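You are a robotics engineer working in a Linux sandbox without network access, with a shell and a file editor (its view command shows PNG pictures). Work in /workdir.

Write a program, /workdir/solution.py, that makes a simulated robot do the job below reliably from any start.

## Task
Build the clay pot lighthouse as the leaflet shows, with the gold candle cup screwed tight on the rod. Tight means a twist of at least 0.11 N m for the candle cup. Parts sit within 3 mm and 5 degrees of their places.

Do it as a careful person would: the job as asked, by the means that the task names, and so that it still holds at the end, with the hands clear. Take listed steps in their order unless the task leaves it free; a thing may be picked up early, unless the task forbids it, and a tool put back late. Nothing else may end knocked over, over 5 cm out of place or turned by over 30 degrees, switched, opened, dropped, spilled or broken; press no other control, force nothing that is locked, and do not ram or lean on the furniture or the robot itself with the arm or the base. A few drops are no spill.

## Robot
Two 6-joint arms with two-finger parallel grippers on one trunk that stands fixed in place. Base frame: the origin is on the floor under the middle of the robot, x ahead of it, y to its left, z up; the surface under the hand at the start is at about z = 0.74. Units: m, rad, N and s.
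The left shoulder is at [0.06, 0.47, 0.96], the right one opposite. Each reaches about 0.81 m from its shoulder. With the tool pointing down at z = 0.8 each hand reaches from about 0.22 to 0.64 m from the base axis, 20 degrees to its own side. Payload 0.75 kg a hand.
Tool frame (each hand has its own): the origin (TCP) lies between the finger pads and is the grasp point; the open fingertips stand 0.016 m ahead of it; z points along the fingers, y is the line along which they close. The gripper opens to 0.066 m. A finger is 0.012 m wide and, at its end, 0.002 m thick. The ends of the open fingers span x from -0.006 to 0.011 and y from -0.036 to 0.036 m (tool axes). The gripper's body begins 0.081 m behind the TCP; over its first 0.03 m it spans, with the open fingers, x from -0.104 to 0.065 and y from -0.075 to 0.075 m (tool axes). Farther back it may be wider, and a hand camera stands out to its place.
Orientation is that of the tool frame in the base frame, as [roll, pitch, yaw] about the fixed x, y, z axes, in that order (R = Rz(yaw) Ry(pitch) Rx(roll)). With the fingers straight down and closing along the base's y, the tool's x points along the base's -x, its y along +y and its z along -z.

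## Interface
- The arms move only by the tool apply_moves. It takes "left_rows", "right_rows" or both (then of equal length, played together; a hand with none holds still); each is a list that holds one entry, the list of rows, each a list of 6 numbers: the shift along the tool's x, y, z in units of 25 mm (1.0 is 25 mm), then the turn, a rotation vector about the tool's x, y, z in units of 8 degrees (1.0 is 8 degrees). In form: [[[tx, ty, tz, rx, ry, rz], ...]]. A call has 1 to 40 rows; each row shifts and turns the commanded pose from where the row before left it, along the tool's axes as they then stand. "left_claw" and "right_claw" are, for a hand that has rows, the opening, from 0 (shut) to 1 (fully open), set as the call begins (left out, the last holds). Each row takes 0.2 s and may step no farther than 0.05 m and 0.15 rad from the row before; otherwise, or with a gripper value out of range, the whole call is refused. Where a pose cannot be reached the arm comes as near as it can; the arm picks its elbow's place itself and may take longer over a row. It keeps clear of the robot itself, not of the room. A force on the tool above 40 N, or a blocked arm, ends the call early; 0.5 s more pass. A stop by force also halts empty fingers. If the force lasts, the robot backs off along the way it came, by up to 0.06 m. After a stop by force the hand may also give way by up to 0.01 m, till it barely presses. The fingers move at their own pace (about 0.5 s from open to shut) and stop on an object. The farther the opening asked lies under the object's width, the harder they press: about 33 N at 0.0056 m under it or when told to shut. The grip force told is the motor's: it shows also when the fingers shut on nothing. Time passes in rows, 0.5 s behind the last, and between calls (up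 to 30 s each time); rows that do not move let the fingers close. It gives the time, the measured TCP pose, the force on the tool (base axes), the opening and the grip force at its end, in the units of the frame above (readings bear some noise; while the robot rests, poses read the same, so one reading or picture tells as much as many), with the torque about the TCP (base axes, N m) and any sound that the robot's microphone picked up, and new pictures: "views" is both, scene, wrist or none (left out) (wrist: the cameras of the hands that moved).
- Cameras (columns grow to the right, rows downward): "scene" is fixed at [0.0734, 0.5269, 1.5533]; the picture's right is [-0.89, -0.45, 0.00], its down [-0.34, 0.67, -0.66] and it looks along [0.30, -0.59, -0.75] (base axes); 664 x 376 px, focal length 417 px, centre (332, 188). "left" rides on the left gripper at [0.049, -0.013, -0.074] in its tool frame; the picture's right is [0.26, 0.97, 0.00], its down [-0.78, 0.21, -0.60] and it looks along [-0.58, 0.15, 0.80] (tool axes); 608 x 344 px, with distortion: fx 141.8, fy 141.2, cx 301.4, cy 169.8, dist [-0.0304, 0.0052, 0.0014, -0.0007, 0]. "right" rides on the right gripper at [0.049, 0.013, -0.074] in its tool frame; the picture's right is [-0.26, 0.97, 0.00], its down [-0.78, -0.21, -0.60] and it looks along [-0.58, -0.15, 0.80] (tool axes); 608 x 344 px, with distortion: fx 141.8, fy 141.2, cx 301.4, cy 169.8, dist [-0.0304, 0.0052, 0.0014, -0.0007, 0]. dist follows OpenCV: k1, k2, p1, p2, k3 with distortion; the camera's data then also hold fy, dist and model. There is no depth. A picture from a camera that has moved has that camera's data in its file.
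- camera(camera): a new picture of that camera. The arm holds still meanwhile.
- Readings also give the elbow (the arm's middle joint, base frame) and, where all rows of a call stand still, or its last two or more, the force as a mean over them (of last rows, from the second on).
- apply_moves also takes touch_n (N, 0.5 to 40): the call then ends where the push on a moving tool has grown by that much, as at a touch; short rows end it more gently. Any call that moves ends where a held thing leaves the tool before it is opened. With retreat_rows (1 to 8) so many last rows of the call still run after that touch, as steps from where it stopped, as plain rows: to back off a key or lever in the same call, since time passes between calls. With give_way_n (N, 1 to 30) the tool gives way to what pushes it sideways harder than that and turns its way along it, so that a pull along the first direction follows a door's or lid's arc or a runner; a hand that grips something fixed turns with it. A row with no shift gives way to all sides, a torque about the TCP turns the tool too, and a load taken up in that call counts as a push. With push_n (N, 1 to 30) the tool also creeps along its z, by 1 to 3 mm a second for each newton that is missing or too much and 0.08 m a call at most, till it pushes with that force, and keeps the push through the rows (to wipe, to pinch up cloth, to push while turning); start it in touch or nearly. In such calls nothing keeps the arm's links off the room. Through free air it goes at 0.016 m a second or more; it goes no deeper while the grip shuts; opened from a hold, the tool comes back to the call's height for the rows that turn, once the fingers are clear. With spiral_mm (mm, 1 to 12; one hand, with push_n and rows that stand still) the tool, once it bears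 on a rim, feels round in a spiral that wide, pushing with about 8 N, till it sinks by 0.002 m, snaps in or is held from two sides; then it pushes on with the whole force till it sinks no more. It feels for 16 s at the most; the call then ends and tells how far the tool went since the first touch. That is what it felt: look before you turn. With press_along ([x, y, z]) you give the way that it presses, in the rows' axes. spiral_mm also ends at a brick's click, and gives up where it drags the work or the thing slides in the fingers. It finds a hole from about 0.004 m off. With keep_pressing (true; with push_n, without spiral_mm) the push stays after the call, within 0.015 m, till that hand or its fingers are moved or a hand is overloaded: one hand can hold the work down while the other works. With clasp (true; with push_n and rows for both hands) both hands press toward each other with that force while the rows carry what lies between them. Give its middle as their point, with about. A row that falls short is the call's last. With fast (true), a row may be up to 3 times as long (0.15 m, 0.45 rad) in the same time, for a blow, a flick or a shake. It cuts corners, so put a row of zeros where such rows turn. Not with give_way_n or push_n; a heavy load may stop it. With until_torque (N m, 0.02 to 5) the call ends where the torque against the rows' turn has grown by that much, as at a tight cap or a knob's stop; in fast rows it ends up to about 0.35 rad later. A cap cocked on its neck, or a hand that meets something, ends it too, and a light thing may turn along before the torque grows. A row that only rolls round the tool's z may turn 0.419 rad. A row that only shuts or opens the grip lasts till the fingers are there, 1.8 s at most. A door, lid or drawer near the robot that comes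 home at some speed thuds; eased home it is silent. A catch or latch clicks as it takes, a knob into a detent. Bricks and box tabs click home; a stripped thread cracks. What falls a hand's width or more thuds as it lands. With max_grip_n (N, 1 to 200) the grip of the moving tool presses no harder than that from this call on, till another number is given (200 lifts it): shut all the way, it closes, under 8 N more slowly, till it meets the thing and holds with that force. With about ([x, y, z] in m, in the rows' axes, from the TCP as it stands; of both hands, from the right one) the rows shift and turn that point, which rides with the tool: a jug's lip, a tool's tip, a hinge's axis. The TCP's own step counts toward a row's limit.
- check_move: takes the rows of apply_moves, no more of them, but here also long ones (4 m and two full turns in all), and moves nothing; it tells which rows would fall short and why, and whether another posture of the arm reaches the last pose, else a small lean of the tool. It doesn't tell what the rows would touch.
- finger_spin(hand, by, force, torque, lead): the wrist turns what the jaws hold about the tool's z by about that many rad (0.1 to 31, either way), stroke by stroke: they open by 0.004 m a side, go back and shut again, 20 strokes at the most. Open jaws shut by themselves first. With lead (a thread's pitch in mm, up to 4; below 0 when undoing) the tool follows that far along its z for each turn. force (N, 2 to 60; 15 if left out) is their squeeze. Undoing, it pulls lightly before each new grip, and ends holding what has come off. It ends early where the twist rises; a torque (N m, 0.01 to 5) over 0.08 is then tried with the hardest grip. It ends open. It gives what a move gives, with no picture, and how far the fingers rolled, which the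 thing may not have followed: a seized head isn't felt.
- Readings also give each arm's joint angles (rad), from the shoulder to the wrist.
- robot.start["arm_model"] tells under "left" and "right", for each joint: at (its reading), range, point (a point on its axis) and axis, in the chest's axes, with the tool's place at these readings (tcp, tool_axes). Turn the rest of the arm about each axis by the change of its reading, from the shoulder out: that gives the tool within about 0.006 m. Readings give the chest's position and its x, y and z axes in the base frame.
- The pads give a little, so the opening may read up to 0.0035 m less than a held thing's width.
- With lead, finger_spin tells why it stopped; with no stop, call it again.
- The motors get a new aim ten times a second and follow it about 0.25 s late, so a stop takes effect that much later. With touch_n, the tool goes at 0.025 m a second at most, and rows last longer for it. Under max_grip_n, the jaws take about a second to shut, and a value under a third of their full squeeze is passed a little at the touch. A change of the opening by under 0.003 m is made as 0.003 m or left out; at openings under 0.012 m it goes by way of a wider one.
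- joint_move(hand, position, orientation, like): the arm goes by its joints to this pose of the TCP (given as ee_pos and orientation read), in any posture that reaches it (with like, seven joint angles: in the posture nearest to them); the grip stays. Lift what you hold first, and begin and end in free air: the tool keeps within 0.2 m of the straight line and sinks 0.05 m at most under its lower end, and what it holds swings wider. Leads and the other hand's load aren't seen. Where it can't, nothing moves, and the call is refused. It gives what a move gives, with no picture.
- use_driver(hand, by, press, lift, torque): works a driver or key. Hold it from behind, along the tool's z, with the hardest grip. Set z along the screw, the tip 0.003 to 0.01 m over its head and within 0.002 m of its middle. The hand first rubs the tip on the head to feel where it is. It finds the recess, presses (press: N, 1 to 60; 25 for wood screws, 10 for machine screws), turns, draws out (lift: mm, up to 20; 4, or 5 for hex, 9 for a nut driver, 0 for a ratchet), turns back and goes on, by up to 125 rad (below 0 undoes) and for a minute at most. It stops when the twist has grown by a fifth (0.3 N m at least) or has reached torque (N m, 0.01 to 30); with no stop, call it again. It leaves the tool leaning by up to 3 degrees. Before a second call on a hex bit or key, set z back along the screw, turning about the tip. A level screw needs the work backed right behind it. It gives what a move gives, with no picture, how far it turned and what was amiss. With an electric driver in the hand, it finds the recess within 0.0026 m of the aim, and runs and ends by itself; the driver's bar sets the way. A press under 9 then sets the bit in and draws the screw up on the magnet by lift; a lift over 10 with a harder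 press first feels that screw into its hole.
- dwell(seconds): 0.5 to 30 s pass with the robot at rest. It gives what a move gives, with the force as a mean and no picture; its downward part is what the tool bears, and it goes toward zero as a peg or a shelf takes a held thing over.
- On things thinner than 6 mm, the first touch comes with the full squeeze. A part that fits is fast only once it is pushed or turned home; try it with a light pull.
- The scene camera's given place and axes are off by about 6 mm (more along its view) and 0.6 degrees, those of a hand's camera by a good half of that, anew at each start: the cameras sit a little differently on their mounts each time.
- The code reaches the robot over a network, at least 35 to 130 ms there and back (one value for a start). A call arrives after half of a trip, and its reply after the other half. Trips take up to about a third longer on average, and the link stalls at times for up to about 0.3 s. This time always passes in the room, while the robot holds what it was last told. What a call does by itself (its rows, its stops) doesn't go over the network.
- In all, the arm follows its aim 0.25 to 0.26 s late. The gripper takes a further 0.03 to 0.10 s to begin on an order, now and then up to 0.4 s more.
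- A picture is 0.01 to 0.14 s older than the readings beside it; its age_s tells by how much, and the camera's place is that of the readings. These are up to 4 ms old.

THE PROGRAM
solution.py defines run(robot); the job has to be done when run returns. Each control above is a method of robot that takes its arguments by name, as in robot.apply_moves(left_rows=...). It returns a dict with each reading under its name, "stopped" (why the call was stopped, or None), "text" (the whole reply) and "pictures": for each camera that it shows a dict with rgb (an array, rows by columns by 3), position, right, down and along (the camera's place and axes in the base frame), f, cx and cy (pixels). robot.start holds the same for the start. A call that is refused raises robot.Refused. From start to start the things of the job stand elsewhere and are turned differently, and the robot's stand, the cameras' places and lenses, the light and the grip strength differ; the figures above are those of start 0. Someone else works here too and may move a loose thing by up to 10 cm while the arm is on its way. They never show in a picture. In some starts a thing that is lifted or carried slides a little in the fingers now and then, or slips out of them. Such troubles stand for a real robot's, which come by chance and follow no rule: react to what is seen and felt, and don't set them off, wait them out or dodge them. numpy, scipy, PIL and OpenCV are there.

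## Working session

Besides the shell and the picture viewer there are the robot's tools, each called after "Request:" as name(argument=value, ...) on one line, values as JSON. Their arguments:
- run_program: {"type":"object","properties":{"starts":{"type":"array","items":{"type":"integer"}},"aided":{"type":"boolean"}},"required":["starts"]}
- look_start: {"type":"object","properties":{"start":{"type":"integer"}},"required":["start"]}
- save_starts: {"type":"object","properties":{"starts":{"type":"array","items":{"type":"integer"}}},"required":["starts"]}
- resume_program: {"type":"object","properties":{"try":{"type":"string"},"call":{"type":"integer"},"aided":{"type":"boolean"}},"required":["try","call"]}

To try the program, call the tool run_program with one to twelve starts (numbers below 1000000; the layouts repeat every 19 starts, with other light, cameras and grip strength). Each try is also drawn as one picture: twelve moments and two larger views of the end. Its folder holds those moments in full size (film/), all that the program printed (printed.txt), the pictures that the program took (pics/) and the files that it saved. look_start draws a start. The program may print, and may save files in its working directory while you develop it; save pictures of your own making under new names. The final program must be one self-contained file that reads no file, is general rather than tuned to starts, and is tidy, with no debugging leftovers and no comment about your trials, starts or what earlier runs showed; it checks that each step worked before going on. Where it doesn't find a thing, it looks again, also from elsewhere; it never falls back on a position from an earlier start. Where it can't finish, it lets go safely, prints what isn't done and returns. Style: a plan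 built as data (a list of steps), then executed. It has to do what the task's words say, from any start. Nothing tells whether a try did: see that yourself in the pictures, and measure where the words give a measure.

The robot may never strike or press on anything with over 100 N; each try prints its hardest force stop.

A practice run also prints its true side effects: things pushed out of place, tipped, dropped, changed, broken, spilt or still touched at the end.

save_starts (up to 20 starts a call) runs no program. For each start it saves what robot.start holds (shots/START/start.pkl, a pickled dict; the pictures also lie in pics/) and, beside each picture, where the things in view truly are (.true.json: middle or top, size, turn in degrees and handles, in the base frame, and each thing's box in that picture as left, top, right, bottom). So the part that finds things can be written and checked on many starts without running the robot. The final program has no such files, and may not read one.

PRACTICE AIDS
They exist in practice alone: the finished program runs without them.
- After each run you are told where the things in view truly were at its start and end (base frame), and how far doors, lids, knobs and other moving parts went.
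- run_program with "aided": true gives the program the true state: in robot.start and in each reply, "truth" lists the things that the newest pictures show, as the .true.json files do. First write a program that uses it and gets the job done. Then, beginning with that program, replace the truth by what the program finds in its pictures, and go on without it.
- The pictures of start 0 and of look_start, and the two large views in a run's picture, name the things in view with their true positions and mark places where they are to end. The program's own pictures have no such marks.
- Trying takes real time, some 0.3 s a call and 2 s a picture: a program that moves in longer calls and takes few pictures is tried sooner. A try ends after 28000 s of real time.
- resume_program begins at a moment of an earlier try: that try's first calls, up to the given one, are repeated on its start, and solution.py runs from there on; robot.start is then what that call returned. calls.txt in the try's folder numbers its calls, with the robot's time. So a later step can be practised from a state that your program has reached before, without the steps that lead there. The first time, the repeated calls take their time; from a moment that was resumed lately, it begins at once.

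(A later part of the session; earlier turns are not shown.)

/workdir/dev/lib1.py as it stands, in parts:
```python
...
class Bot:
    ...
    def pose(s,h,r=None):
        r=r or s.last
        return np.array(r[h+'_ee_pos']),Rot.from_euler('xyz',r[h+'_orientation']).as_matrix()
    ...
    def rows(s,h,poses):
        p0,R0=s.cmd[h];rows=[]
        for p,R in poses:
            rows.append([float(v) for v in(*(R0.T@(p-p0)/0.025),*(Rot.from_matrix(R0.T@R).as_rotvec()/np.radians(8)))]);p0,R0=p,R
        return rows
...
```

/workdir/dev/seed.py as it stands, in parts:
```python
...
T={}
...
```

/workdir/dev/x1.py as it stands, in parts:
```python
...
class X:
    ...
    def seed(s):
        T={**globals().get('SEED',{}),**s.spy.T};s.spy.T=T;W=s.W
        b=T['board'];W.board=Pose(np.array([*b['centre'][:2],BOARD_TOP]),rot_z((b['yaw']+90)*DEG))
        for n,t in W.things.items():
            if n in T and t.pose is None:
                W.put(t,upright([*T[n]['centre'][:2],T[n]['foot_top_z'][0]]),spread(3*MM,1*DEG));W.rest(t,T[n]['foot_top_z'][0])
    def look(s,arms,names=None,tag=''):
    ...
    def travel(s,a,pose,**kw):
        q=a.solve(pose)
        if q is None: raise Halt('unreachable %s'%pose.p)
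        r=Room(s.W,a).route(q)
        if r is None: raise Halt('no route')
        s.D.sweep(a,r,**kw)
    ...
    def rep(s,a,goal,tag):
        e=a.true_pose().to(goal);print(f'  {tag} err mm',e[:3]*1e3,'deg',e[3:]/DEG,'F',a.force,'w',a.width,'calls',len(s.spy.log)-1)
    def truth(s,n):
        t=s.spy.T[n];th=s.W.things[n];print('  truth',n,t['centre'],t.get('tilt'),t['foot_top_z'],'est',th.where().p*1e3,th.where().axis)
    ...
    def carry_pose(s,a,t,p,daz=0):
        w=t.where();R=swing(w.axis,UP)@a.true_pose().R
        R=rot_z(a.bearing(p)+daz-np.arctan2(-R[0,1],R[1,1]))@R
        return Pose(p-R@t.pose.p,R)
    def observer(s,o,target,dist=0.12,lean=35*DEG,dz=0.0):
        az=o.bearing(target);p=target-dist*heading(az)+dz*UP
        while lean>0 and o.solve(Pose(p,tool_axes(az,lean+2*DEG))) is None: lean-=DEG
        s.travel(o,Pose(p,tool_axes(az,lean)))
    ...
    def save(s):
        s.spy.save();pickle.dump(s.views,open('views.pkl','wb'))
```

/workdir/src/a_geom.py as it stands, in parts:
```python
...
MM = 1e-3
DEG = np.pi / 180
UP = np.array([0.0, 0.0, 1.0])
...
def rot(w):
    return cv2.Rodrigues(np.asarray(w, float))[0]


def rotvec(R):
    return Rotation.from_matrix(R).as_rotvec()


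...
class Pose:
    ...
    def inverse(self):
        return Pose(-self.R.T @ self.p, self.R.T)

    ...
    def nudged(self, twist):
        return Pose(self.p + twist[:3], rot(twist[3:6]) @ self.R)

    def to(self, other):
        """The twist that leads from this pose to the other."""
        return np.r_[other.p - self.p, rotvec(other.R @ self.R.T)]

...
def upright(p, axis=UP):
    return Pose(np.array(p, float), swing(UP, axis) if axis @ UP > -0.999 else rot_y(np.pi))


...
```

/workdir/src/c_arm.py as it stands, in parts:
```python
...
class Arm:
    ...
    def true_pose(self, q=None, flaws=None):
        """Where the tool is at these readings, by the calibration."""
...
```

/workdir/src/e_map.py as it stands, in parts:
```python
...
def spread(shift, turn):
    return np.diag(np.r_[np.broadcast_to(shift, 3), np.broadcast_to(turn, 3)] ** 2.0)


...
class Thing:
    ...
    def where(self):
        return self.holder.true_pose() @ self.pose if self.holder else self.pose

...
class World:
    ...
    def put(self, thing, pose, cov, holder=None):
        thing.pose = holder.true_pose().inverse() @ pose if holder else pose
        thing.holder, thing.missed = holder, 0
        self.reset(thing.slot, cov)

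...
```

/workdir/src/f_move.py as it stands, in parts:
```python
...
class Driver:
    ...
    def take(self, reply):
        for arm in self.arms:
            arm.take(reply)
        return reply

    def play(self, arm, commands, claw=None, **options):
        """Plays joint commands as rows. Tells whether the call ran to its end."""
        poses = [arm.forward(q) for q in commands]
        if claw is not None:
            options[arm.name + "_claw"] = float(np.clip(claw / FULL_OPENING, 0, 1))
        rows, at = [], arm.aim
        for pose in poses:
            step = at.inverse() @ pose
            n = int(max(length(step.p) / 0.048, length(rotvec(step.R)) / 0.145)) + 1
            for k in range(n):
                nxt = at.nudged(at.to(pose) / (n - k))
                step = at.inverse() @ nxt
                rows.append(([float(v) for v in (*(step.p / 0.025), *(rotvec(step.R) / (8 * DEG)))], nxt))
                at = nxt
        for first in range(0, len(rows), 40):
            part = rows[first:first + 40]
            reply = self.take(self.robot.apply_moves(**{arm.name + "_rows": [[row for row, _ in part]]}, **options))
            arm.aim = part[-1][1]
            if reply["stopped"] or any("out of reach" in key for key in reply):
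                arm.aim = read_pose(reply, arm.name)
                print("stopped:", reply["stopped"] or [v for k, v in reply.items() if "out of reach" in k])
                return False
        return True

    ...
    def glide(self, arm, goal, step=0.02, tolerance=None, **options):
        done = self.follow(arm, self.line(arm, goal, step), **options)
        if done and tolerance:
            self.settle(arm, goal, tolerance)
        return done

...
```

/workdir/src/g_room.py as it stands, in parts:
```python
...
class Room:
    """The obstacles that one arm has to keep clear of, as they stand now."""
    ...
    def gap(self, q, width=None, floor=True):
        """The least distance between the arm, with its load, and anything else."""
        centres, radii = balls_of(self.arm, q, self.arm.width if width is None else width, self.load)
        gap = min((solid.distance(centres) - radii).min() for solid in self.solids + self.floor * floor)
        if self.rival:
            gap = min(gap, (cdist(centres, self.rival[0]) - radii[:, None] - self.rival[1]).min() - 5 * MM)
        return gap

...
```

```bash
cd /workdir && cat dev/x_common.py dev/x1.py dev/x1a.py dev/x1b.py dev/x1c.py dev/mk.sh dev/mock.py dev/seed.py dev/load.py
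```

```text
# ======== development helpers
import pickle, time
np.set_printoptions(precision=3,suppress=True,linewidth=220)
SHORT={'lighthouse base':'base','large red pot':'red','medium white pot':'white','small blue pot':'blue','gallery saucer':'saucer','battery candle':'candle','lantern tube':'tube','lighthouse roof':'roof','candle cup':'cup','lighthouse project board':'board','lighthouse leaflet':'leaf'}
class Spy:
    def __init__(s,robot):
        s.r=robot;s.start=robot.start;s.Refused=robot.Refused;s.log=[('start',{},robot.start)];s.T={};s.note(robot.start)
    def note(s,r):
        for t in r.get('truth',[]) or []:
            if t['name'] in SHORT: s.T[SHORT[t['name']]]=t
    def __getattr__(s,k):
        def f(**kw):
            r=getattr(s.r,k)(**kw);s.log.append((k,kw,dict(r)));s.note(r)
            x={a:b for a,b in r.items() if not any(w in a for w in('_ee_pos','orientation','contact_force','moment','width','grasp_force','joint','elbow','chest','truth','pictures','text','clock','mean force','taken')) and b}
            if x: print('   #',len(s.log)-1,k,x)
            return r
        return f
    def save(s): pickle.dump(s.log,open('log.pkl','wb'))
def overlay(world,view,k=3,names=None):
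    im=cv2.resize(view.raw[:,:,::-1].astype('u1'),None,fx=k,fy=k,interpolation=cv2.INTER_CUBIC)
    cs,_=cv2.findContours(cv2.resize(view.mask,None,fx=k,fy=k,interpolation=cv2.INTER_NEAREST),cv2.RETR_LIST,cv2.CHAIN_APPROX_SIMPLE);cv2.drawContours(im,cs,-1,(255,255,0),1)
    for t in world.known():
        if names and t.name not in names: continue
        if angle(t.middle()-view.pose.p,view.pose.axis)>75*DEG: continue
        P,T,S=visible_outline(view,t.shape,world.seen_pose(view,t),world.blockers(view,t))
        for p,s in zip((view.project(P)+.5)*k-.5,S): cv2.circle(im,(int(round(p[0])),int(round(p[1]))),1 if k>2 else 0,(255,0,255) if s else (0,255,0),-1)
    return im

TIP=np.array([0.003,0,0.016])
GRIP={'red':46,'white':34,'blue':27,'saucer':4.5,'cup':14.5,'candle':12,'tube':45,'roof':30,'base':40}
class X:
    def __init__(s,robot):
        if 'arm_model' not in robot.start or robot.start['clock']>0:
            st=dict(robot.start)
            for n in('left','right'):
                robot.joint_move(hand=n,position=st[n+'_ee_pos'],orientation=st[n+'_orientation'],like=st[n+'_joint angles'])
            r=robot.apply_moves(left_rows=[[[0]*6]],right_rows=[[[0]*6]],views='both')
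            st['pictures']={};st['truth']=r.get('truth',[]);st['arm_model']={'left':{'point':[0,[0.06,0.47,0]]},'right':{'point':[0,[0.06,-0.47,0]]}}
            for n in('left','right'):
                pic=dict(r['pictures'][n]);c=read_pose(st,n)@read_pose(r,n).inverse()@camera_pose(pic)
                pic.update(position=c.p,right=c.R[:,0],down=c.R[:,1],along=c.R[:,2]);st['pictures'][n]=pic
            robot.start=st
        s.spy=Spy(robot);s.D=Driver(s.spy);s.arms=s.D.arms;s.W=World(s.arms);s.A={a.name:a for a in s.arms};s.k=0;s.views=[]
        for a in s.arms: calibrate_mount(a,[robot.start['pictures'][a.name]])
    def seed(s):
        T={**globals().get('SEED',{}),**s.spy.T};s.spy.T=T;W=s.W
        b=T['board'];W.board=Pose(np.array([*b['centre'][:2],BOARD_TOP]),rot_z((b['yaw']+90)*DEG))
        for n,t in W.things.items():
            if n in T and t.pose is None:
                W.put(t,upright([*T[n]['centre'][:2],T[n]['foot_top_z'][0]]),spread(3*MM,1*DEG));W.rest(t,T[n]['foot_top_z'][0])
    def look(s,arms,names=None,tag=''):
        pics=s.D.pictures(arms)
        for a in arms:
            v=s.W.open_view(pics[a.name],a);o=f'  look {len(s.spy.log)-1} {a.name[0]} {tag}'
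            for t in sorted(s.W.known(),key=lambda t:(t.holder is not a,angle(t.middle()-v.pose.p,v.pose.axis))):
                if names and t.name not in names: continue
                g=s.W.sight(v,t)
                if g:
                    ok=s.W.accept(v,t,g);o+=f" {t.name[:3]}{'+' if ok else '-'}{g.support:.2f}/{getattr(g,'surprise',0):.0f}"
            print(o)
            cv2.imwrite(f'ov_{len(s.spy.log)-1:03d}_{a.name}.jpg',overlay(s.W,v))
            s.views.append((len(s.spy.log)-1,a.name,tag,(v.pose.p,v.pose.R),{t.name:(s.W.seen_pose(v,t).p,t.where().R) for t in s.W.known()},np.packbits(v.mask)))
    def travel(s,a,pose,**kw):
        q=a.solve(pose)
        if q is None: raise Halt('unreachable %s'%pose.p)
        r=Room(s.W,a).route(q)
        if r is None: raise Halt('no route')
        s.D.sweep(a,r,**kw)
    def home(s,a): s.travel(a,Pose(np.array([0.33,-0.38*a.sign,1.0]),tool_axes(0,0)))
    def rep(s,a,goal,tag):
        e=a.true_pose().to(goal);print(f'  {tag} err mm',e[:3]*1e3,'deg',e[3:]/DEG,'F',a.force,'w',a.width,'calls',len(s.spy.log)-1)
    def truth(s,n):
        t=s.spy.T[n];th=s.W.things[n];print('  truth',n,t['centre'],t.get('tilt'),t['foot_top_z'],'est',th.where().p*1e3,th.where().axis)
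    def gp(s,t,az,lean,h=None,tip=TIP):
        R=tool_axes(az,lean);return Pose(t.pose([0,0,(h or GRIP[t.name])*MM])-R@tip,R)
    def pick(s,a,n,lean,daz=0,force=None,tip=TIP,lift=0.06):
        t=s.W.things[n];az=a.bearing(t.pose.p)+daz;g=lambda:s.gp(t,az,lean,tip=tip)
        rise=t.shape.height-GRIP[n]*MM
        s.travel(a,g().shifted((rise+0.05)*UP),claw=FULL_OPENING);s.look([a])
        G=g().shifted((rise+0.012)*UP);s.D.glide(a,G,tolerance=1*MM);s.rep(a,G,'hover');s.look([a])
        G=g();s.D.glide(a,G,step=0.008);s.rep(a,G,'down');s.D.settle(a,G,0.7*MM);s.rep(a,G,'settled');s.look([a],[n]);s.truth(n)
        s.D.claw(a,0,max_grip_n=force or 12);s.D.claw(a,0);s.rep(a,G,'shut');print('  grip',s.spy.log[-1][2][a.name+'_grasp_force'])
        rel=a.true_pose().inverse()@t.pose;print('  rel',rel.p*1e3,rel.axis)
        s.W.put(t,t.pose,spread(2*MM,3*DEG),a)
        s.D.glide(a,a.true_pose().shifted(lift*UP),step=0.01);s.look([a]);print('  rel',t.pose.p*1e3,t.pose.axis,a.width);s.truth(n)
    def carry_pose(s,a,t,p,daz=0):
        w=t.where();R=swing(w.axis,UP)@a.true_pose().R
        R=rot_z(a.bearing(p)+daz-np.arctan2(-R[0,1],R[1,1]))@R
        return Pose(p-R@t.pose.p,R)
    def observer(s,o,target,dist=0.12,lean=35*DEG,dz=0.0):
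        az=o.bearing(target);p=target-dist*heading(az)+dz*UP
        while lean>0 and o.solve(Pose(p,tool_axes(az,lean+2*DEG))) is None: lean-=DEG
        s.travel(o,Pose(p,tool_axes(az,lean)))
    def resync(s,a):
        r=s.spy.log[-1][2];p=read_pose(r,a.name)
        s.D.take(s.spy.joint_move(hand=a.name,position=r[a.name+'_ee_pos'],orientation=r[a.name+'_orientation'],like=r[a.name+'_joint angles']));a.aim=p
    def letgo(s,a,t,extra=0.016):
        w=t.where();s.D.claw(a,min(a.width+extra,FULL_OPENING));s.W.put(t,w,spread(2*MM,2*DEG))
    def save(s):
        s.spy.save();pickle.dump(s.views,open('views.pkl','wb'))
def run(robot):
    x=X(robot);W=x.W;D=x.D;L,R=x.arms;T=W.things
    try:
        x.seed()
        for a in x.arms: x.home(a)
        x.spy.camera(camera='scene');D.pictures(x.arms);x.seed();x.look(x.arms)
        base=T['base']
        for n,a,o,lean,seat in(('red',L,R,25,19),('white',R,L,15,75),('blue',R,L,15,110),('saucer',R,L,15,145)):
            print('=====',n);t=T[n]
            x.pick(a,n,lean*DEG)
            top=lambda dz:base.pose([0,0,0.1613+dz])
            x.travel(a,x.carry_pose(a,t,top(0.03)))
            x.observer(o,top(-0.03),0.13,40*DEG);x.look([a,o],tag='under')
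            x.observer(o,top(0.0),0.10,35*DEG);x.look([a,o],tag='under')
            G=x.carry_pose(a,t,top(0.006));D.glide(a,G,tolerance=1*MM);x.rep(a,G,'over');x.look([a,o]);print('  rel',t.pose.p*1e3,t.pose.axis,a.width)
            inner=t.shape.height-0.005 if n!='saucer' else 0
            for dz in(0.004,0.002):
                G=x.carry_pose(a,t,top(dz-inner));D.glide(a,G,step=0.008);x.rep(a,G,'in');D.settle(a,G,0.4*MM);x.rep(a,G,'settled');x.look([a,o],[n,'base'])
            x.truth(n);x.truth('base')
            G=x.carry_pose(a,t,top(-0.015-inner));D.glide(a,G,step=0.003,learn=False);x.rep(a,G,'through');x.look([a,o],[n,'base']);x.truth(n);x.truth('base')
            if a.true_pose().p[2]-G.p[2]>0.008: print('blocked');break
            z=-0.015-inner
            for k in range(20):
                z=max(z-0.015,seat*MM-0.1613+0.012) if z>seat*MM-0.1613+0.0125 else z-0.004
                G=x.carry_pose(a,t,top(z));D.glide(a,G,step=0.005,learn=False);x.rep(a,G,'down %.0f'%(z*1e3+161.3))
                if a.true_pose().p[2]-G.p[2]>0.005: break
            x.look([a,o]);x.truth(n);x.truth('base')
            w=t.where();D.claw(a,min(a.width+0.016,FULL_OPENING));W.put(t,w,spread(2*MM,2*DEG));x.look([a,o]);x.truth(n)
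            D.glide(a,a.true_pose().shifted(-0.07*a.true_pose().axis-0.02*heading(a.bearing(w.p))),claw=FULL_OPENING);x.look([a,o]);x.truth(n);x.truth('base')
            x.home(a);x.home(o)
    except Exception:
        import traceback;print(traceback.format_exc())
    finally:
        x.save()
def run(robot):
    x=X(robot);W=x.W;D=x.D;L,R=x.arms;T=W.things
    try:
        x.seed();x.look(x.arms);base=T['base'];t=T['cup']
        top=lambda dz:base.pose([0,0,0.1613+dz])
        x.pick(L,'cup',8*DEG)
        x.travel(L,x.carry_pose(L,t,np.array([0.33,0.07,0.97])))
        for dz,d in((-0.06,0.08),(-0.03,0.06),(0,0.05)):
            x.observer(R,t.where().p,d,45*DEG,dz);x.look([L,R],tag='under')
        x.home(R)
        spot=np.array([0.30,-0.01,BOARD_TOP])
        x.travel(L,x.carry_pose(L,t,spot+0.05*UP));x.look([L])
        for dz in(0.006,0.002,-0.002):
            G=x.carry_pose(L,t,spot+dz*UP);D.glide(L,G,step=0.004,learn=dz>0.005);x.rep(L,G,'lower')
        x.letgo(L,t);x.look([L]);x.truth('cup');D.glide(L,L.true_pose().shifted(0.07*UP));x.look([L]);x.truth('cup');x.home(L)
        x.pick(R,'cup',0,tip=np.array([0.0005,0,0.016]))
        x.travel(R,x.carry_pose(R,t,top(0.03)))
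        x.observer(L,top(-0.02),0.10,42*DEG);x.look([R,L],tag='under')
        x.observer(L,top(0.0),0.08,35*DEG);x.look([R,L],tag='under')
        for dz in(0.006,0.003):
            G=x.carry_pose(R,t,top(dz));D.glide(R,G,tolerance=0.5*MM);x.rep(R,G,'over');x.look([R,L]);print('  rel',t.pose.p*1e3,t.pose.axis,R.width);x.truth('cup');x.truth('base')
        for dz in(0,-0.003,-0.006):
            G=x.carry_pose(R,t,top(dz));D.glide(R,G,step=0.002,learn=False);x.rep(R,G,'down');x.look([R,L],['cup','saucer','base']);x.truth('cup')
        r=D.take(x.spy.finger_spin(hand='right',by=6.3,force=15,torque=0.16,lead=1.0));print(r['text']);x.look([R,L],['saucer','base']);x.truth('cup');print(x.spy.T['cup'],x.spy.T['base'])
        for k in range(3):
            r=D.take(x.spy.finger_spin(hand='right',by=25,force=15,torque=0.16,lead=1.0));print(r['text']);x.look([R,L],['saucer','base']);x.truth('cup');print(x.spy.T['cup'],x.spy.T['base'])
            if x.spy.T['cup']['foot_top_z'][0]<0.9015: break
    except Exception:
        import traceback;print(traceback.format_exc())
    finally:
        x.save()
def run(robot):
    x=X(robot);W=x.W;D=x.D;L,R=x.arms;T=W.things;rng=np.random.default_rng(0)
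    try:
        x.seed()
        for a in x.arms: x.home(a)
        x.spy.camera(camera='scene');D.pictures(x.arms);x.seed();x.look(x.arms)
        base=T['base'];a=R
        f=lambda v:' '.join('%6.1f'%x for x in v*1e3)
        for lean,d in((15,0.56),(0,0.56)):
            P=Pose(a.shoulder*[1,1,0]+d*heading(0.5)+0.95*UP,tool_axes(0.5,lean*DEG));x.travel(a,P);q0=a.solve(P)
            print('A hold')
            for k in range(3): D.play(a,[a.inverse(a.aim)]*5);print(f(a.inverse(a.aim)-a.q))
            print('B ramps')
            for step,rows in((0.002,1),(0.002,8)):
                c=a.solve(P.shifted(0.02*UP));D.play(a,[c]);c0=a.solve(P.shifted(0.02*UP));z=0.02
                for k in range(22):
                    cs=[a.solve(P.shifted((z-step*(j+1)/rows)*UP)) for j in range(rows)];z-=step;D.play(a,cs)
                    if k>9: print(f(a.inverse(a.aim)-a.q),'|',f(a.forward(a.q).to(a.aim)))
                print()
            print('C dither')
            band=np.array([4,20,11,7,7,5])*1e-3
            for k in range(8):
                c=a.solve(P.shifted(rng.uniform(-3,3,3)*MM));cs=[]
                for j,amp in enumerate(np.linspace(1.6,0.3,19)): cs+=[c+band*amp*(-1)**j]*2
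                D.play(a,cs+[c]);print(f(a.inverse(a.aim)-a.q),'|',f(a.forward(a.q).to(a.aim)))
            print('D same way')
            for k in range(8):
                c=a.solve(P.shifted(rng.uniform(-3,3,3)*MM));b=np.array([12,50,30,20,-20,15])*1e-3
                D.play(a,[c-b]*3+[c-b*t for t in np.linspace(0.9,0,10)]);print(f(a.inverse(a.aim)-a.q),'|',f(a.forward(a.q).to(a.aim)))
        x.home(a);t=base;az=a.bearing(t.pose.p);g=lambda:x.gp(t,az,20*DEG,h=85)
        x.travel(a,g().shifted(-0.06*heading(az)+0.03*UP));x.look([a]);D.glide(a,g(),step=0.01,tolerance=1*MM);x.look([a]);D.claw(a,0,max_grip_n=30);D.claw(a,0);x.rep(a,g(),'shut')
        G=a.true_pose()
        for dz in range(4,30,4):
            D.glide(a,G.shifted(dz*MM*UP),step=0.002,learn=False);x.rep(a,G,'lift %d'%dz)
            if a.true_pose().p[2]-G.p[2]>0.008: break
        x.spy.camera(camera='scene');x.truth('base')
        D.glide(a,G.shifted(dz*MM*UP+[0.05,0.07,0]),step=0.005,learn=False);x.rep(a,G,'moved');x.spy.camera(camera='scene');x.truth('base')
        D.glide(a,G.shifted(np.array([0.05,0.07,-0.002])),step=0.002,learn=False);x.rep(a,G,'set');D.claw(a,0.05);x.rep(a,G,'open');x.spy.camera(camera='scene');x.truth('base')
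        D.glide(a,a.true_pose().shifted(-0.06*heading(az)+0.03*UP))
    except Exception:
        import traceback;print(traceback.format_exc())
    finally:
        x.save()
#!/bin/bash
# usage: mk.sh extra files -> solution.py
cd /workdir; cat src/*.py "$@" > solution.py; python3 -m py_compile solution.py && wc -l solution.py
import sys,os,pickle,copy
os.makedirs('/workdir/tmp/mock',exist_ok=True);os.chdir('/workdir/tmp/mock')
exec(compile(open('/workdir/solution.py').read(),'solution.py','exec'))
class Mock:
    Refused=ValueError
    def __init__(s):
        L=pickle.load(open('/workdir/runs/005_start2/log.pkl','rb'));s.start=L[0][1]
        T={}
        for _,r,_ in L:
            for t in r.get('truth',[]): T[t['name']]=t
        s.start['truth']=list(T.values());s.P={n:read_pose(s.start,n) for n in('left','right')};s.w={'left':.066,'right':.066}
    def reply(s):
        r=dict(s.start)
        for n in s.P: r[n+'_ee_pos']=s.P[n].p;r[n+'_orientation']=Rotation.from_matrix(s.P[n].R).as_euler('xyz');r[n+'_width']=s.w[n]
        del r['arm_model']
        r['pictures']={k:{**v,'rgb':v['rgb']*0} for k,v in r['pictures'].items()}
        return r
    def apply_moves(s,**k):
        for n in s.P:
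            for row in k.get(n+'_rows',[[]])[0]:
                s.P[n]=s.P[n]@Pose(np.array(row[:3])*.025,rot(np.array(row[3:])*8*DEG))
            if n+'_claw' in k: s.w[n]=max(k[n+'_claw']*.066,.045)
        return s.reply()
    def __getattr__(s,k): return lambda **kw:s.reply()
run(Mock())
import sys,pickle
exec(open('/workdir/dev/load.py').read())
T={}
for f in sys.argv[1:]:
  f,_,n=f.partition(':')
  for k,kw,r in pickle.load(open(f'/workdir/runs/{f}/log.pkl','rb'))[:int(n)+1 if n else None]:
    for t in r.get('truth',[]) or []:
        if t['name'] in SHORT: T[SHORT[t['name']]]=t
open('/workdir/tmp/seed.py','w').write('\nSEED='+repr(T)+'\n')
import glob
for f in sorted(glob.glob('/workdir/src/*.py'))+['/workdir/dev/x_common.py']: exec(compile(open(f).read(),f,'exec'))
```

View /workdir/start0/pics/000_scene.png

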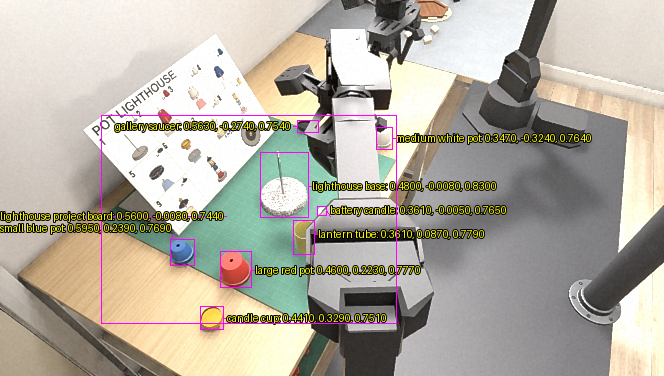

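```bash
cd /workdir && ls runs runs/007_start2 runs/009_start2 | head -60; cat dev/quant.py; cat dev/crop.py; tail -60 runs/009_start2/printed.txt
```

```text
runs:
002_start1
003_start0
004_start2
005_start2
007_start2
008_start2
009_start2
010_start2

runs/007_start2:
calls.txt
film
film.png
log.pkl
ov_005_left.jpg
ov_005_right.jpg
ov_007_left.jpg
ov_010_left.jpg
ov_018_left.jpg
ov_022_left.jpg
ov_025_left.jpg
ov_025_right.jpg
ov_027_left.jpg
ov_027_right.jpg
ov_032_left.jpg
ov_032_right.jpg
ov_040_left.jpg
ov_040_right.jpg
ov_048_left.jpg
ov_048_right.jpg
ov_050_left.jpg
ov_050_right.jpg
ov_060_left.jpg
ov_060_right.jpg
ov_062_left.jpg
ov_062_right.jpg
ov_064_left.jpg
ov_064_right.jpg
ov_068_right.jpg
ov_076_right.jpg
ov_080_right.jpg
ov_084_right.jpg
ov_087_left.jpg
ov_087_right.jpg
ov_089_left.jpg
ov_089_right.jpg
ov_091_left.jpg
ov_091_right.jpg
ov_099_left.jpg
ov_099_right.jpg
ov_101_left.jpg
ov_101_right.jpg
ov_103_left.jpg
ov_103_right.jpg
ov_112_left.jpg
ov_112_right.jpg
ov_114_left.jpg
ov_114_right.jpg
ov_116_left.jpg
exec(open('/workdir/dev/load.py').read())
def ser(L,n,qt,qr):
    a=Arm(n,L[0][2]);out=[]
    for i,(k,kw,r) in enumerate(L):
        if 'left_ee_pos' not in r: continue
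        rows=kw.get(n+'_rows',[[]])[0]
        for row in rows:
            t=np.array(row[:3])*.025;w=np.array(row[3:])*8*DEG
            if qt: t=np.round(t/qt)*qt
            if qr: w=np.round(w/qr)*qr
            a.aim=a.aim@Pose(t,rot(w))
        a.take(r);out.append((i,len(rows),a.forward(a.q).to(a.aim),a.inverse(a.aim)-a.q))
    return out
L=pickle.load(open('/workdir/runs/010_start2/log.pkl','rb'))
for qt,qr in [(0,0),(1e-4,0),(1.25e-4,0),(1e-4,1e-3),(1e-4,1e-4),(1e-4,5e-4),(1e-4,2e-4),(1e-4,.005*8*DEG),(1e-4,.01*8*DEG),(1e-4,.01*DEG),(1e-4,.1*DEG)]:
    S=ser(L,'right',qt,qr);g=lambda lo,hi:np.array([s[2] for s in S if lo<=s[0]<=hi])*1e3
    print(qt,round(qr,5));
    for lo,hi in((24,32),(50,55),(72,79),(138,145)): print('   ',g(lo,hi).mean(0).round(1),g(lo,hi).std(0).round(2))
# crop.py run idx:cam:name ... -> tmp/o.png  (raw above, overlay below)
exec(open('/workdir/dev/load.py').read())
import sys
run=sys.argv[1];L=pickle.load(open(f'/workdir/runs/{run}/log.pkl','rb'));V=pickle.load(open(f'/workdir/runs/{run}/views.pkl','rb'))
cols=[]
for a in sys.argv[2:]:
    i,c,n=a.split(':');i=int(i);c={'l':'left','r':'right'}[c]
    rec=[v for v in V if v[0]==i and v[1]==c][0];v=View(L[i][2]['pictures'][c],Pose(*rec[3]));pose=Pose(*rec[4][n]);sh=SHAPES[n]
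    P,T,S=sh.outline(pose,v.pose.p,2e-3);px=v.project(P);m=(px.min(0)+px.max(0))/2;h=(px.max(0)-px.min(0)).max()*0.65;k=450/(2*h)
    M=np.array([[-k,0,225+k*m[0]],[0,-k,225+k*m[1]]]);im=cv2.warpAffine(v.raw[:,:,::-1].astype('u1'),M,(450,450),flags=cv2.INTER_CUBIC);o=im.copy()
    for p,s in zip(px@M[:,:2].T+M[:,2],S): cv2.circle(o,(int(round(p[0])),int(round(p[1]))),1,(255,0,255) if s else (0,255,0),-1)
    cols.append(np.vstack([im,o]))
cv2.imwrite('/workdir/tmp/o.png',np.hstack(cols))
left_orientation: [-3.07, 0.531, 2.342]
left_contact_force: [-0.8, 0.9, -0.1]
left_mean force: [-5.11, 30.32, -11.86]
left_moment: [-0.19, 0.01, 0.06]
left_width: 0.0583
left_grasp_force: 0.0
left_joint angles: [0.902, 0.429, 0.0, 1.691, 0.04, 0.489, 0.052]
left_elbow: [0.1709, 0.3301, 1.208]
right_ee_pos: [0.4432, -0.0684, 0.9469]
right_orientation: [3.122, -0.037, -2.3]
right_contact_force: [8.8, 8.7, 4.9]
right_mean force: [-1.47, -38.63, 11.34]
right_moment: [0.08, 0.19, 0.06]
right_width: 0.0425
right_grasp_force: 13.1
right_joint angles: [0.803, 0.85, 0.0, 0.611, 0.019, 1.719, -0.037]
right_elbow: [0.2441, -0.2801, 1.1131]
chest position: [-0.0001, 0.0, 0.96]
chest axes: [[1.0, 0.0, 0.0], [0.0, 1.0, 0.0], [0.0, 0.0, 1.0]]
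stops so far: 1, the hardest at 40 N
stopped: the force on the tool passed its limit at 40 N (the readings are from after the stop); the commanded pose is now the measured one
fingers rolled: 0.0
strokes: 0
   # 68 apply_moves {'stops so far': '1, the hardest at 40 N'}
  look 68 r  sau+0.69/5 bas+0.89/2
  look 68 l  bas+0.83/3 sau+0.98/1
  truth cup [0.443, -0.062, 0.93] 1 [0.919, 0.942] est [444.628 -61.389 918.885] [-0.013 -0.004  1.   ]
{'name': 'candle cup', 'centre': [0.443, -0.062, 0.93], 'size': [0.043, 0.043, 0.023], 'yaw': -156.0, 'tilt': 1, 'foot_top_z': [0.919, 0.942]} {'name': 'lighthouse base', 'centre': [0.425, -0.042, 0.83], 'size': [0.12, 0.12, 0.162], 'yaw': -91.0, 'tilt': 0, 'foot_top_z': [0.749, 0.91]}
   # 69 finger_spin {'stopped': 'the grip shut on nothing', 'heard': 'thud', 'stops so far': '1, the hardest at 40 N', 'strokes': 1}
clock: 386.5
left_ee_pos: [0.3903, 0.047, 0.8798]
left_orientation: [-3.072, 0.532, 2.34]
left_contact_force: [-0.6, 0.4, -0.3]
left_mean force: [-0.49, -0.05, 0.23]
left_moment: [0.01, -0.03, -0.05]
left_width: 0.0583
left_grasp_force: 0.0
left_joint angles: [0.901, 0.429, 0.0, 1.689, 0.04, 0.487, 0.051]
left_elbow: [0.1709, 0.3301, 1.208]
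right_ee_pos: [0.4431, -0.0695, 0.9504]
right_orientation: [3.129, -0.042, -2.377]
right_contact_force: [-6.0, -6.5, -2.7]
right_mean force: [-5.94, -6.3, -2.4]
right_moment: [0.15, -0.11, -0.01]
right_width: 0.0
right_grasp_force: 19.8
right_joint angles: [0.803, 0.852, 0.0, 0.595, 0.014, 1.738, 0.04]
right_elbow: [0.244, -0.2792, 1.1129]
chest position: [-0.0001, 0.0, 0.96]
chest axes: [[1.0, 0.0, 0.0], [0.0, 1.0, 0.0], [0.0, 0.0, 1.0]]
heard: thud
stops so far: 1, the hardest at 40 N
fingers rolled: 0.0
strokes: 1
stopped: the grip shut on nothing
   # 70 apply_moves {'stops so far': '1, the hardest at 40 N'}
  look 70 r  sau+0.70/5 bas+0.81/4
  look 70 l  bas+0.86/2 sau+1.00/3
  truth cup [0.471, -0.099, 0.77] 149 [0.746, 0.794] est [444.856 -62.645 922.692] [-0.015  0.002  1.   ]
{'name': 'candle cup', 'centre': [0.471, -0.099, 0.77], 'size': [0.043, 0.043, 0.023], 'yaw': -69.0, 'tilt': 149, 'foot_top_z': [0.746, 0.794]} {'name': 'lighthouse base', 'centre': [0.425, -0.042, 0.83], 'size': [0.12, 0.12, 0.162], 'yaw': -91.0, 'tilt': 0, 'foot_top_z': [0.749, 0.91]}
```

```bash
cd /workdir && head -5 runs/009_start2/calls.txt | cut -c1-200; tail -32 runs/009_start2/calls.txt | cut -c1-160; grep -v "^left_\|^right_\|^chest" runs/009_start2/printed.txt | head -90 | cut -c1-220
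```

```text
1 2.6 s apply_moves
2 4.9 s apply_moves
3 5.0 s camera
4 5.8 s apply_moves
5 6.7 s apply_moves
260 331.9 s apply_moves
261 333.4 s apply_moves
262 334.2 s apply_moves
263 337.1 s apply_moves
264 338.3 s apply_moves
265 340.5 s apply_moves
266 341.4 s apply_moves
267 344.7 s apply_moves
268 347.4 s apply_moves
269 348.2 s apply_moves
270 349.6 s apply_moves
271 350.4 s apply_moves
272 351.9 s apply_moves
273 352.7 s apply_moves
274 353.6 s apply_moves
275 354.4 s apply_moves
276 355.2 s apply_moves
277 356.1 s apply_moves
278 357.0 s apply_moves
279 357.8 s apply_moves
280 358.8 s apply_moves
281 359.6 s apply_moves
282 360.7 s apply_moves
283 361.5 s apply_moves
284 362.4 s apply_moves
285 363.3 s apply_moves
286 364.2 s apply_moves
287 365.0 s apply_moves
288 366.2 s finger_spin
289 367.0 s apply_moves
290 386.5 s finger_spin
291 387.3 s apply_moves
  look 1 l  cup+0.88/4 tub+1.00/5 red+0.91/3 bas+0.93/13 whi+0.98/1
  look 1 r  can+0.92/1 roo+1.00/0 red+1.00/3 bas+0.86/27 whi+1.00/10 blu+1.00/0 sau+1.00/1 tub+0.98/1
  look 3 l  cup+0.96/6 tub+1.00/26
  hover err mm [ 0.375 -0.679  0.843] deg [ 0.049 -0.152 -0.332] F [-0.7  1.  -4.7] w 0.0651 calls 8
  look 9 l  cup+0.99/12
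  down err mm [ 2.336 -0.756  2.035] deg [-0.018 -0.308 -0.131] F [ 1.5 -0.9  1.7] w 0.0651 calls 10
  settled err mm [-0.069  0.553  0.249] deg [ 0.002  0.153 -0.151] F [ 7.7 -3.8 -3.3] w 0.0651 calls 12
  look 13 l  cup+0.97/17
  truth cup [0.402, 0.251, 0.751] 0 [0.74, 0.763] est [400.655 256.606 740.22 ] [0.001 0.002 1.   ]
  shut err mm [-0.089  1.088  0.703] deg [-0.197  0.213  0.191] F [ 2.6 -1.4 -0.3] w 0.0422 calls 15
  grip 9.8
  rel [ 5.292  0.656 29.551] [-0.14   0.007 -0.99 ]
  look 17 l  cup+0.97/2 tub+1.00/8
  rel [ 5.873 -0.695 27.375] [-0.148  0.03  -0.989] 0.0422
  truth cup [0.401, 0.25, 0.814] 1 [0.802, 0.826] est [398.483 255.201 802.802] [0.018 0.024 1.   ]
  look 20 l under cup+0.91/8 bas+0.94/13 sau+0.98/18 can-0.40/0 tub+1.00/11
  look 20 r under tub+1.00/1 cup+0.76/9 whi+0.93/7 blu+0.99/5 bas-0.79/31 sau+0.94/3 red+0.99/8
  look 22 l under cup+0.96/4 bas+0.79/3 sau+0.96/3 tub+1.00/6
  look 22 r under cup+0.78/2 tub+1.00/3 sau+0.97/4 blu+1.00/3 whi+0.96/1 bas-0.75/48 red+0.99/2
  look 24 l under cup+0.91/3 sau+1.00/0 bas+0.88/7 tub+1.00/6
  look 24 r under cup+0.82/1 tub+0.97/4 sau+0.95/3 blu+1.00/1 whi+0.92/0 bas+0.78/23 red+0.92/1
  look 27 l  cup+0.97/0 bas+0.82/8 can+0.96/26 roo+0.90/7 tub-0.89/32
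  lower err mm [ 0.545 -2.     2.97 ] deg [-0.766 -0.185  0.348] F [ 1.2 -2.1  2.3] w 0.0422 calls 28
  lower err mm [ 0.271 -0.989  0.261] deg [-0.235 -0.073  0.001] F [1.9 0.5 7. ] w 0.0422 calls 29
  lower err mm [ 0.29   3.667 -3.481] deg [ 0.83   0.247 -0.095] F [-3.3  7.4  3.3] w 0.0422 calls 30
  look 32 l  cup+0.93/1 can+1.00/11 red+1.00/17 roo+0.95/1 bas+0.93/1
  truth cup [0.299, -0.016, 0.76] 0 [0.749, 0.772] est [298.028 -14.528 750.691] [ 0.015 -0.004  1.   ]
  look 34 l  red+1.00/2 cup+0.72/3 bas+0.88/10 can+1.00/3 roo+0.88/1 tub+0.92/11
  truth cup [0.299, -0.016, 0.76] 0 [0.749, 0.772] est [299.101 -15.266 749.996] [0.012 0.002 1.   ]
  look 37 r  cup+0.79/1 tub+1.00/1 red+1.00/1 bas+0.82/5 whi+1.00/0
  hover err mm [-0.287 -0.605  1.347] deg [-0.217 -0.082  0.051] F [-0.1  1.6  1.4] w 0.0654 calls 38
  look 39 r  cup+0.77/3 tub+0.98/1 red+0.94/4 bas+0.75/5
  down err mm [-0.235 -0.059  1.265] deg [-0.228 -0.155  0.153] F [1.1 2.  2.2] w 0.0654 calls 40
  settled err mm [-0.235 -0.059  1.265] deg [-0.228 -0.155  0.153] F [1.1 2.  2.2] w 0.0654 calls 40
  look 41 r  cup+0.87/1
  truth cup [0.299, -0.016, 0.76] 0 [0.749, 0.772] est [298.972 -15.164 750.154] [ 0.002 -0.008  1.   ]
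  shut err mm [0.313 2.558 4.422] deg [ 0.415 -0.275  0.38 ] F [2.1 2.5 7.6] w 0.0425 calls 43
  grip 9.9
  rel [-2.214  0.967 26.117] [ 0.014 -0.005 -1.   ]
  look 45 r  cup+0.98/1 tub+1.00/1 red+1.00/0 bas+0.82/3 whi+1.00/0
  rel [-2.807  0.043 27.35 ] [ 0.02   0.001 -1.   ] 0.0425
  truth cup [0.302, -0.012, 0.816] 0 [0.804, 0.827] est [302.334 -10.762 803.845] [-0.008 -0.011  1.   ]
  look 48 r under cup+1.00/2 sau+0.67/3 blu+1.00/1 whi+0.97/1 bas+0.97/5 red+0.92/2 tub+1.00/6 can+0.68/1
  look 48 l under blu+0.95/4 whi+1.00/1 bas+0.88/11 sau+0.96/3 red+0.98/1 cup+0.89/1 roo+1.00/0 tub+1.00/18
  look 50 r under cup+1.00/0 sau+0.64/10 blu+1.00/8 whi+1.00/10 bas+0.93/9 red+0.89/1 tub+1.00/6 can+0.63/1
  look 50 l under blu+0.94/0 whi+0.98/1 bas+0.81/17 sau+0.99/9 red+0.98/1 cup+0.89/1 tub+1.00/3
   # 54 apply_moves {'right hand out of reach, approached as far as the arm can': 'row 1 (row 1: the arm would meet the other arm; short by 0.004 m and 0.017 rad)'}
stopped: ['row 1 (row 1: the arm would meet the other arm; short by 0.004 m and 0.017 rad)']
   # 55 apply_moves {'right hand out of reach, approached as far as the arm can': 'row 1 (row 1: the arm would meet the other arm; short by 0.028 m and 0.017 rad)'}
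stopped: ['row 1 (row 1: the arm would meet the other arm; short by 0.028 m and 0.017 rad)']
   # 56 apply_moves {'right hand out of reach, approached as far as the arm can': 'row 1 (row 1: the arm would meet the other arm; short by 0.028 m and 0.017 rad)'}
stopped: ['row 1 (row 1: the arm would meet the other arm; short by 0.028 m and 0.017 rad)']
   # 57 apply_moves {'right hand out of reach, approached as far as the arm can': 'row 1 (row 1: the arm would meet the other arm; short by 0.028 m and 0.017 rad)'}
stopped: ['row 1 (row 1: the arm would meet the other arm; short by 0.028 m and 0.017 rad)']
  over err mm [-18.554  17.422  -8.474] deg [-0.61   0.906 -0.013] F [  8.2 -25.5  17.2] w 0.0425 calls 57
  look 58 r  cup+0.97/0 sau+0.70/5 blu+1.00/12 whi+0.95/5 bas+0.95/10 red+0.88/1 tub+1.00/8 can+0.61/4
  look 58 l  whi+0.98/1 bas+0.87/9 blu+0.95/2 red+1.00/0 sau+0.96/2 cup+0.91/2 tub+1.00/6
  rel [-2.984 -0.046 27.833] [ 0.023  0.002 -1.   ] 0.0425
  truth cup [0.444, -0.061, 0.933] 0 [0.921, 0.945] est [444.234 -60.637 921.971] [-0.018 -0.009  1.   ]
  truth base [0.425, -0.042, 0.83] 0 [0.749, 0.91] est [424.865 -42.811 746.549] [-0.    -0.004  1.   ]
   # 59 apply_moves {'right hand out of reach, approached as far as the arm can': 'row 1 (row 1: the arm would meet the other arm; short by 0.032 m and 0.035 rad)'}
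stopped: ['row 1 (row 1: the arm would meet the other arm; short by 0.032 m and 0.035 rad)']
  over err mm [-18.81   17.463 -10.775] deg [-0.516  1.004  0.179] F [  8.8 -25.1  16.3] w 0.0425 calls 59
  look 60 r  cup+1.00/0 sau+0.67/4 blu+1.00/8 whi+0.95/3 bas+0.93/5 red+0.88/1 tub+1.00/7 can+0.56/3
  look 60 l  whi+0.98/1 bas+0.86/3 blu+0.98/1 red+1.00/0 sau+0.95/3 cup+0.91/2 tub+1.00/2
  rel [-3.013 -0.051 27.887] [ 0.023  0.002 -1.   ] 0.0425
  truth cup [0.443, -0.061, 0.933] 0 [0.921, 0.944] est [444.254 -60.617 921.395] [-0.018 -0.009  1.   ]
  truth base [0.425, -0.042, 0.83] 0 [0.749, 0.91] est [424.818 -42.833 746.482] [-0.001 -0.004  1.   ]
   # 61 apply_moves {'right hand out of reach, approached as far as the arm can': 'row 1 (row 1: the arm would meet the other arm; short by 0.032 m and 0.035 rad)'}
stopped: ['row 1 (row 1: the arm would meet the other arm; short by 0.032 m and 0.035 rad)']
  down err mm [-18.938  17.377 -13.364] deg [-0.513  1.027  0.188] F [  7.6 -26.8  17. ] w 0.0425 calls 61
  look 62 r  cup+1.00/0 sau+0.68/5 bas+0.94/10
  look 62 l  bas+0.82/3 sau+0.96/2 cup+0.89/1
  truth cup [0.443, -0.061, 0.932] 0 [0.921, 0.944] est [444.251 -60.597 920.992] [-0.018 -0.009  1.   ]
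   # 63 apply_moves {'right hand out of reach, approached as far as the arm can': 'row 1 (row 1: the arm would meet the other arm; short by 0.032 m and 0.035 rad)'}
stopped: ['row 1 (row 1: the arm would meet the other arm; short by 0.032 m and 0.035 rad)']
  down err mm [-19.236  17.226 -15.878] deg [-0.493  1.031  0.136] F [  5.9 -26.8  16.3] w 0.0425 calls 63
  look 64 r  cup+1.00/0 sau+0.65/3 bas+0.94/10
  look 64 l  bas+0.86/4 sau+0.95/4 cup+0.87/0
  truth cup [0.443, -0.062, 0.932] 0 [0.92, 0.943] est [444.342 -60.45  920.513] [-0.019 -0.01   1.   ]
   # 65 apply_moves {'right hand out of reach, approached as far as the arm can': 'row 1 (row 1: the arm would meet the other arm; short by 0.032 m and 0.035 rad)'}
stopped: ['row 1 (row 1: the arm would meet the other arm; short by 0.032 m and 0.035 rad)']
  down err mm [-19.306  17.2   -18.607] deg [-0.56   1.101  0.255] F [  6.1 -26.8  15.7] w 0.0425 calls 65
  look 66 r  cup+1.00/0 sau+0.69/3 bas+0.96/5
  look 66 l  bas+0.83/2 sau+0.98/3 cup+0.87/0
  truth cup [0.443, -0.062, 0.931] 0 [0.92, 0.943] est [444.416 -60.425 920.224] [-0.02 -0.01  1.  ]
   # 67 finger_spin {'stopped': 'the force on the tool passed its limit at 40 N (the readings are from after the stop); the commanded pose is now the measured one', 'stops so far': '1, the hardest at 40 N'}
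clock: 366.2
stops so far: 1, the hardest at 40 N
stopped: the force on the tool passed its limit at 40 N (the readings are from after the stop); the commanded pose is now the measured one
```

```bash
cd /workdir && python3 - <<'E'
s=open('src/f_move.py').read()
old=s[s.index("                nxt = at.nudged(at.to(pose) / (n - k))"):s.index("        for first in range(0, len(rows), 40):")]
new='''                step = at.inverse() @ at.nudged(at.to(pose) / (n - k))
                shift, turn = np.round(step.p, 4), np.round(rotvec(step.R), 4)
                at = at @ Pose(shift, rot(turn))
                rows.append(([float(v) for v in (*(shift / 0.025), *(turn / (8 * DEG)))], at))
'''
s=s.replace(old,new)
open('src/f_move.py','w').write(s)
E
cat > dev/x1d.py <<'E'
def run(robot):
    x=X(robot);W=x.W;D=x.D;L,R=x.arms;T=W.things
    try:
        x.seed();base=T['base'];t=T['cup']
        W.put(t,R.true_pose()@upright([-.0028,0,.02735],-UP),spread(2*MM,2*DEG),R)
        x.look(x.arms)
        top=lambda dz:base.pose([0,0,0.1615+dz])
        x.travel(R,x.carry_pose(R,t,top(0.03)))
        x.observer(L,top(-0.02),0.15,42*DEG);x.look([R,L],tag='under')
        for dz in(0.016,0.008,0.004,0.001,-0.002,-0.005,-0.008):
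            G=x.carry_pose(R,t,top(dz));D.glide(R,G,step=0.003,learn=dz>0.002);x.rep(R,G,'down %g'%dz);x.look([R,L],['cup','saucer','base','blue']);x.truth('cup');print('   gap',Room(W,R,skip=list(T.values())).gap(R.q),'rel',(t.where().p-top(0))*1e3)
        def spin(by):
            r=D.take(x.spy.finger_spin(hand='right',by=by,force=15,torque=0.16,lead=1.0));print({k:v for k,v in r.items() if k not in('text','truth') and not k.startswith(('left','chest'))});x.spy.camera(camera='left');x.spy.camera(camera='right');print(x.spy.T['cup'],x.spy.T['base']);return r
        spin(3.0)
        for k in range(4):
            r=spin(20)
            if 'twist' in r['text'] or 'tight' in r['text']: break
    except Exception:
        import traceback;print(traceback.format_exc())
    finally:
        x.save()
E
python3 dev/seed.py 007_start2 009_start2:45 && dev/mk.sh dev/x_common.py tmp/seed.py dev/x1.py dev/x1d.py && sed -i 's/^def run(robot):\n    x=X//' dev/x1.py && grep -n "^def run" dev/x1.py; timeout 200 python3 dev/mock.py | tail -5 | cut -c1-200
```

```text
1043 solution.py
        ...,
        [0, 0, 0],
        [0, 0, 0],
        [0, 0, 0]]], shape=(344, 608, 3), dtype=uint8)}}}
{'name': 'candle cup', 'centre': [0.402, 0.251, 0.751], 'size': [0.043, 0.043, 0.023], 'yaw': -112.0, 'tilt': 0, 'foot_top_z': [0.74, 0.763]} {'name': 'lighthouse base', 'centre': [0.425, -0.042, 0.83
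```

```bash
cd /workdir && sed -i "s/k not in('text','truth')/k not in('text','truth','pictures')/" dev/x1d.py && dev/mk.sh dev/x_common.py tmp/seed.py dev/x1.py dev/x1d.py
```

```text
1043 solution.py
```

Request:
resume_program(try="009_start2", call=266, aided=true)

```text
start 2: the program ran to its end; ended at 515 s after 36 calls; force stops 0; side effects: none; picture: runs/011_start2/film.png
truly, at the start (base frame, m): lighthouse base middle [0.425, -0.042, 0.83], turned -91.0 degrees; large red pot middle [0.504, 0.202, 0.777], turned 145.0 degrees; medium white pot middle [0.358, -0.183, 0.773], turned -37.0 degrees; small blue pot middle [0.308, -0.061, 0.769], turned 45.0 degrees; gallery saucer middle [0.47, -0.197, 0.755], turned 23.0 degrees; battery candle middle [0.532, -0.391, 0.756], turned 174.0 degrees; lantern tube middle [0.391, 0.116, 0.779], turned 28.0 degrees; lighthouse roof middle [0.414, -0.384, 0.761], turned -23.0 degrees; candle cup middle [0.402, 0.251, 0.751], turned -112.0 degrees; lighthouse project board middle [0.505, -0.043, 0.744], turned -91.0 degrees; lighthouse leaflet middle [0.678, -0.046, 0.882], turned -91.0 degrees
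truly, at the end (base frame, m): lighthouse base middle [0.422, -0.047, 0.83], turned -97.0 degrees; large red pot middle [0.423, -0.047, 0.797], turned 117.0 degrees; medium white pot middle [0.423, -0.047, 0.841], turned -37.0 degrees; small blue pot middle [0.423, -0.048, 0.877], turned 27.0 degrees; gallery saucer middle [0.423, -0.048, 0.903], turned 27.0 degrees; battery candle middle [0.532, -0.391, 0.756], turned 174.0 degrees; lantern tube middle [0.391, 0.116, 0.779], turned 28.0 degrees; lighthouse roof middle [0.414, -0.384, 0.761], turned -23.0 degrees; candle cup middle [0.422, -0.047, 0.918], turned 43.0 degrees; lighthouse project board middle [0.505, -0.044, 0.744], turned -91.0 degrees; lighthouse leaflet middle [0.678, -0.046, 0.882], turned -91.0 degrees
3}
{'stopped': 'the arm has no room for the strokes', 'clock': 448.8, 'right_ee_pos': [0.4207, -0.0547, 0.9357], 'right_orientation': [-3.098, 0.031, 0.925], 'right_contact_force': [0.0, 1.3, 0.6], 'right_moment': [-0.08, -0.04, 0.07], 'right_width': 0.0422, 'right_grasp_force': 13.0, 'right_joint angles': [0.841, 0.801, 0.0, 0.74, 0.04, 1.635, 3.06], 'right_elbow': [0.231, -0.279, 1.126], 'fingers rolled': 0.052, 'strokes': 3}
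{'name': 'candle cup', 'centre': [0.422, -0.047, 0.918], 'size': [0.043, 0.043, 0.023], 'yaw': 43.0, 'tilt': 0, 'foot_top_z': [0.907, 0.93]} {'name': 'lighthouse base', 'centre': [0.422, -0.047, 0.83], 'size': [0.12, 0.12, 0.162], 'yaw': -97.0, 'tilt': 0, 'foot_top_z': [0.749, 0.91]}
   # 28 finger_spin {'stopped': 'the arm has no room for the strokes', 'fingers rolled': 0.052, 'strokes': 3}
{'stopped': 'the arm has no room for the strokes', 'clock': 474.4, 'right_ee_pos': [0.4209, -0.0547, 0.9364], 'right_orientation': [-3.091, 0.031, 0.923], 'right_contact_force': [-3.5, -1.0, 0.2], 'right_moment': [-0.15, -0.28, 0.05], 'right_width': 0.0422, 'right_grasp_force': 13.0, 'right_joint angles': [0.838, 0.803, 0.0, 0.733, 0.049, 1.639, 3.06], 'right_elbow': [0.2319, -0.279, 1.1261], 'fingers rolled': 0.052, 'strokes': 3}
{'name': 'candle cup', 'centre': [0.422, -0.047, 0.918], 'size': [0.043, 0.043, 0.023], 'yaw': 43.0, 'tilt': 0, 'foot_top_z': [0.907, 0.93]} {'name': 'lighthouse base', 'centre': [0.422, -0.047, 0.83], 'size': [0.12, 0.12, 0.162], 'yaw': -97.0, 'tilt': 0, 'foot_top_z': [0.749, 0.911]}
   # 31 finger_spin {'stopped': 'the force on the tool changed by as much as was asked; the commanded pose is now the measured one', 'fingers rolled': 0.017, 'strokes': 1}
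{'stopped': 'the force on the tool changed by as much as was asked; the commanded pose is now the measured one', 'clock': 514.3, 'right_ee_pos': [0.4226, -0.0553, 0.9648], 'right_orientation': [-3.087, 0.056, 0.936], 'right_contact_force': [0.0, -1.7, -2.8], 'right_moment': [0.11, -0.1, 0.02], 'right_width': 0.066, 'right_grasp_force': 0.0, 'right_joint angles': [0.834, 0.876, 0.0, 0.503, 0.051, 1.824, 3.053], 'right_elbow': [0.2401, -0.2711, 1.1059], 'fingers rolled': 0.017, 'strokes': 1}
{'name': 'candle cup', 'centre': [0.422, -0.047, 0.918], 'size': [0.043, 0.043, 0.023], 'yaw': 43.0, 'tilt': 0, 'foot_top_z': [0.907, 0.93]} {'name': 'lighthouse base', 'centre': [0.422, -0.047, 0.83], 'size': [0.12, 0.12, 0.162], 'yaw': -97.0, 'tilt': 0, 'foot_top_z': [0.749, 0.91]}
```

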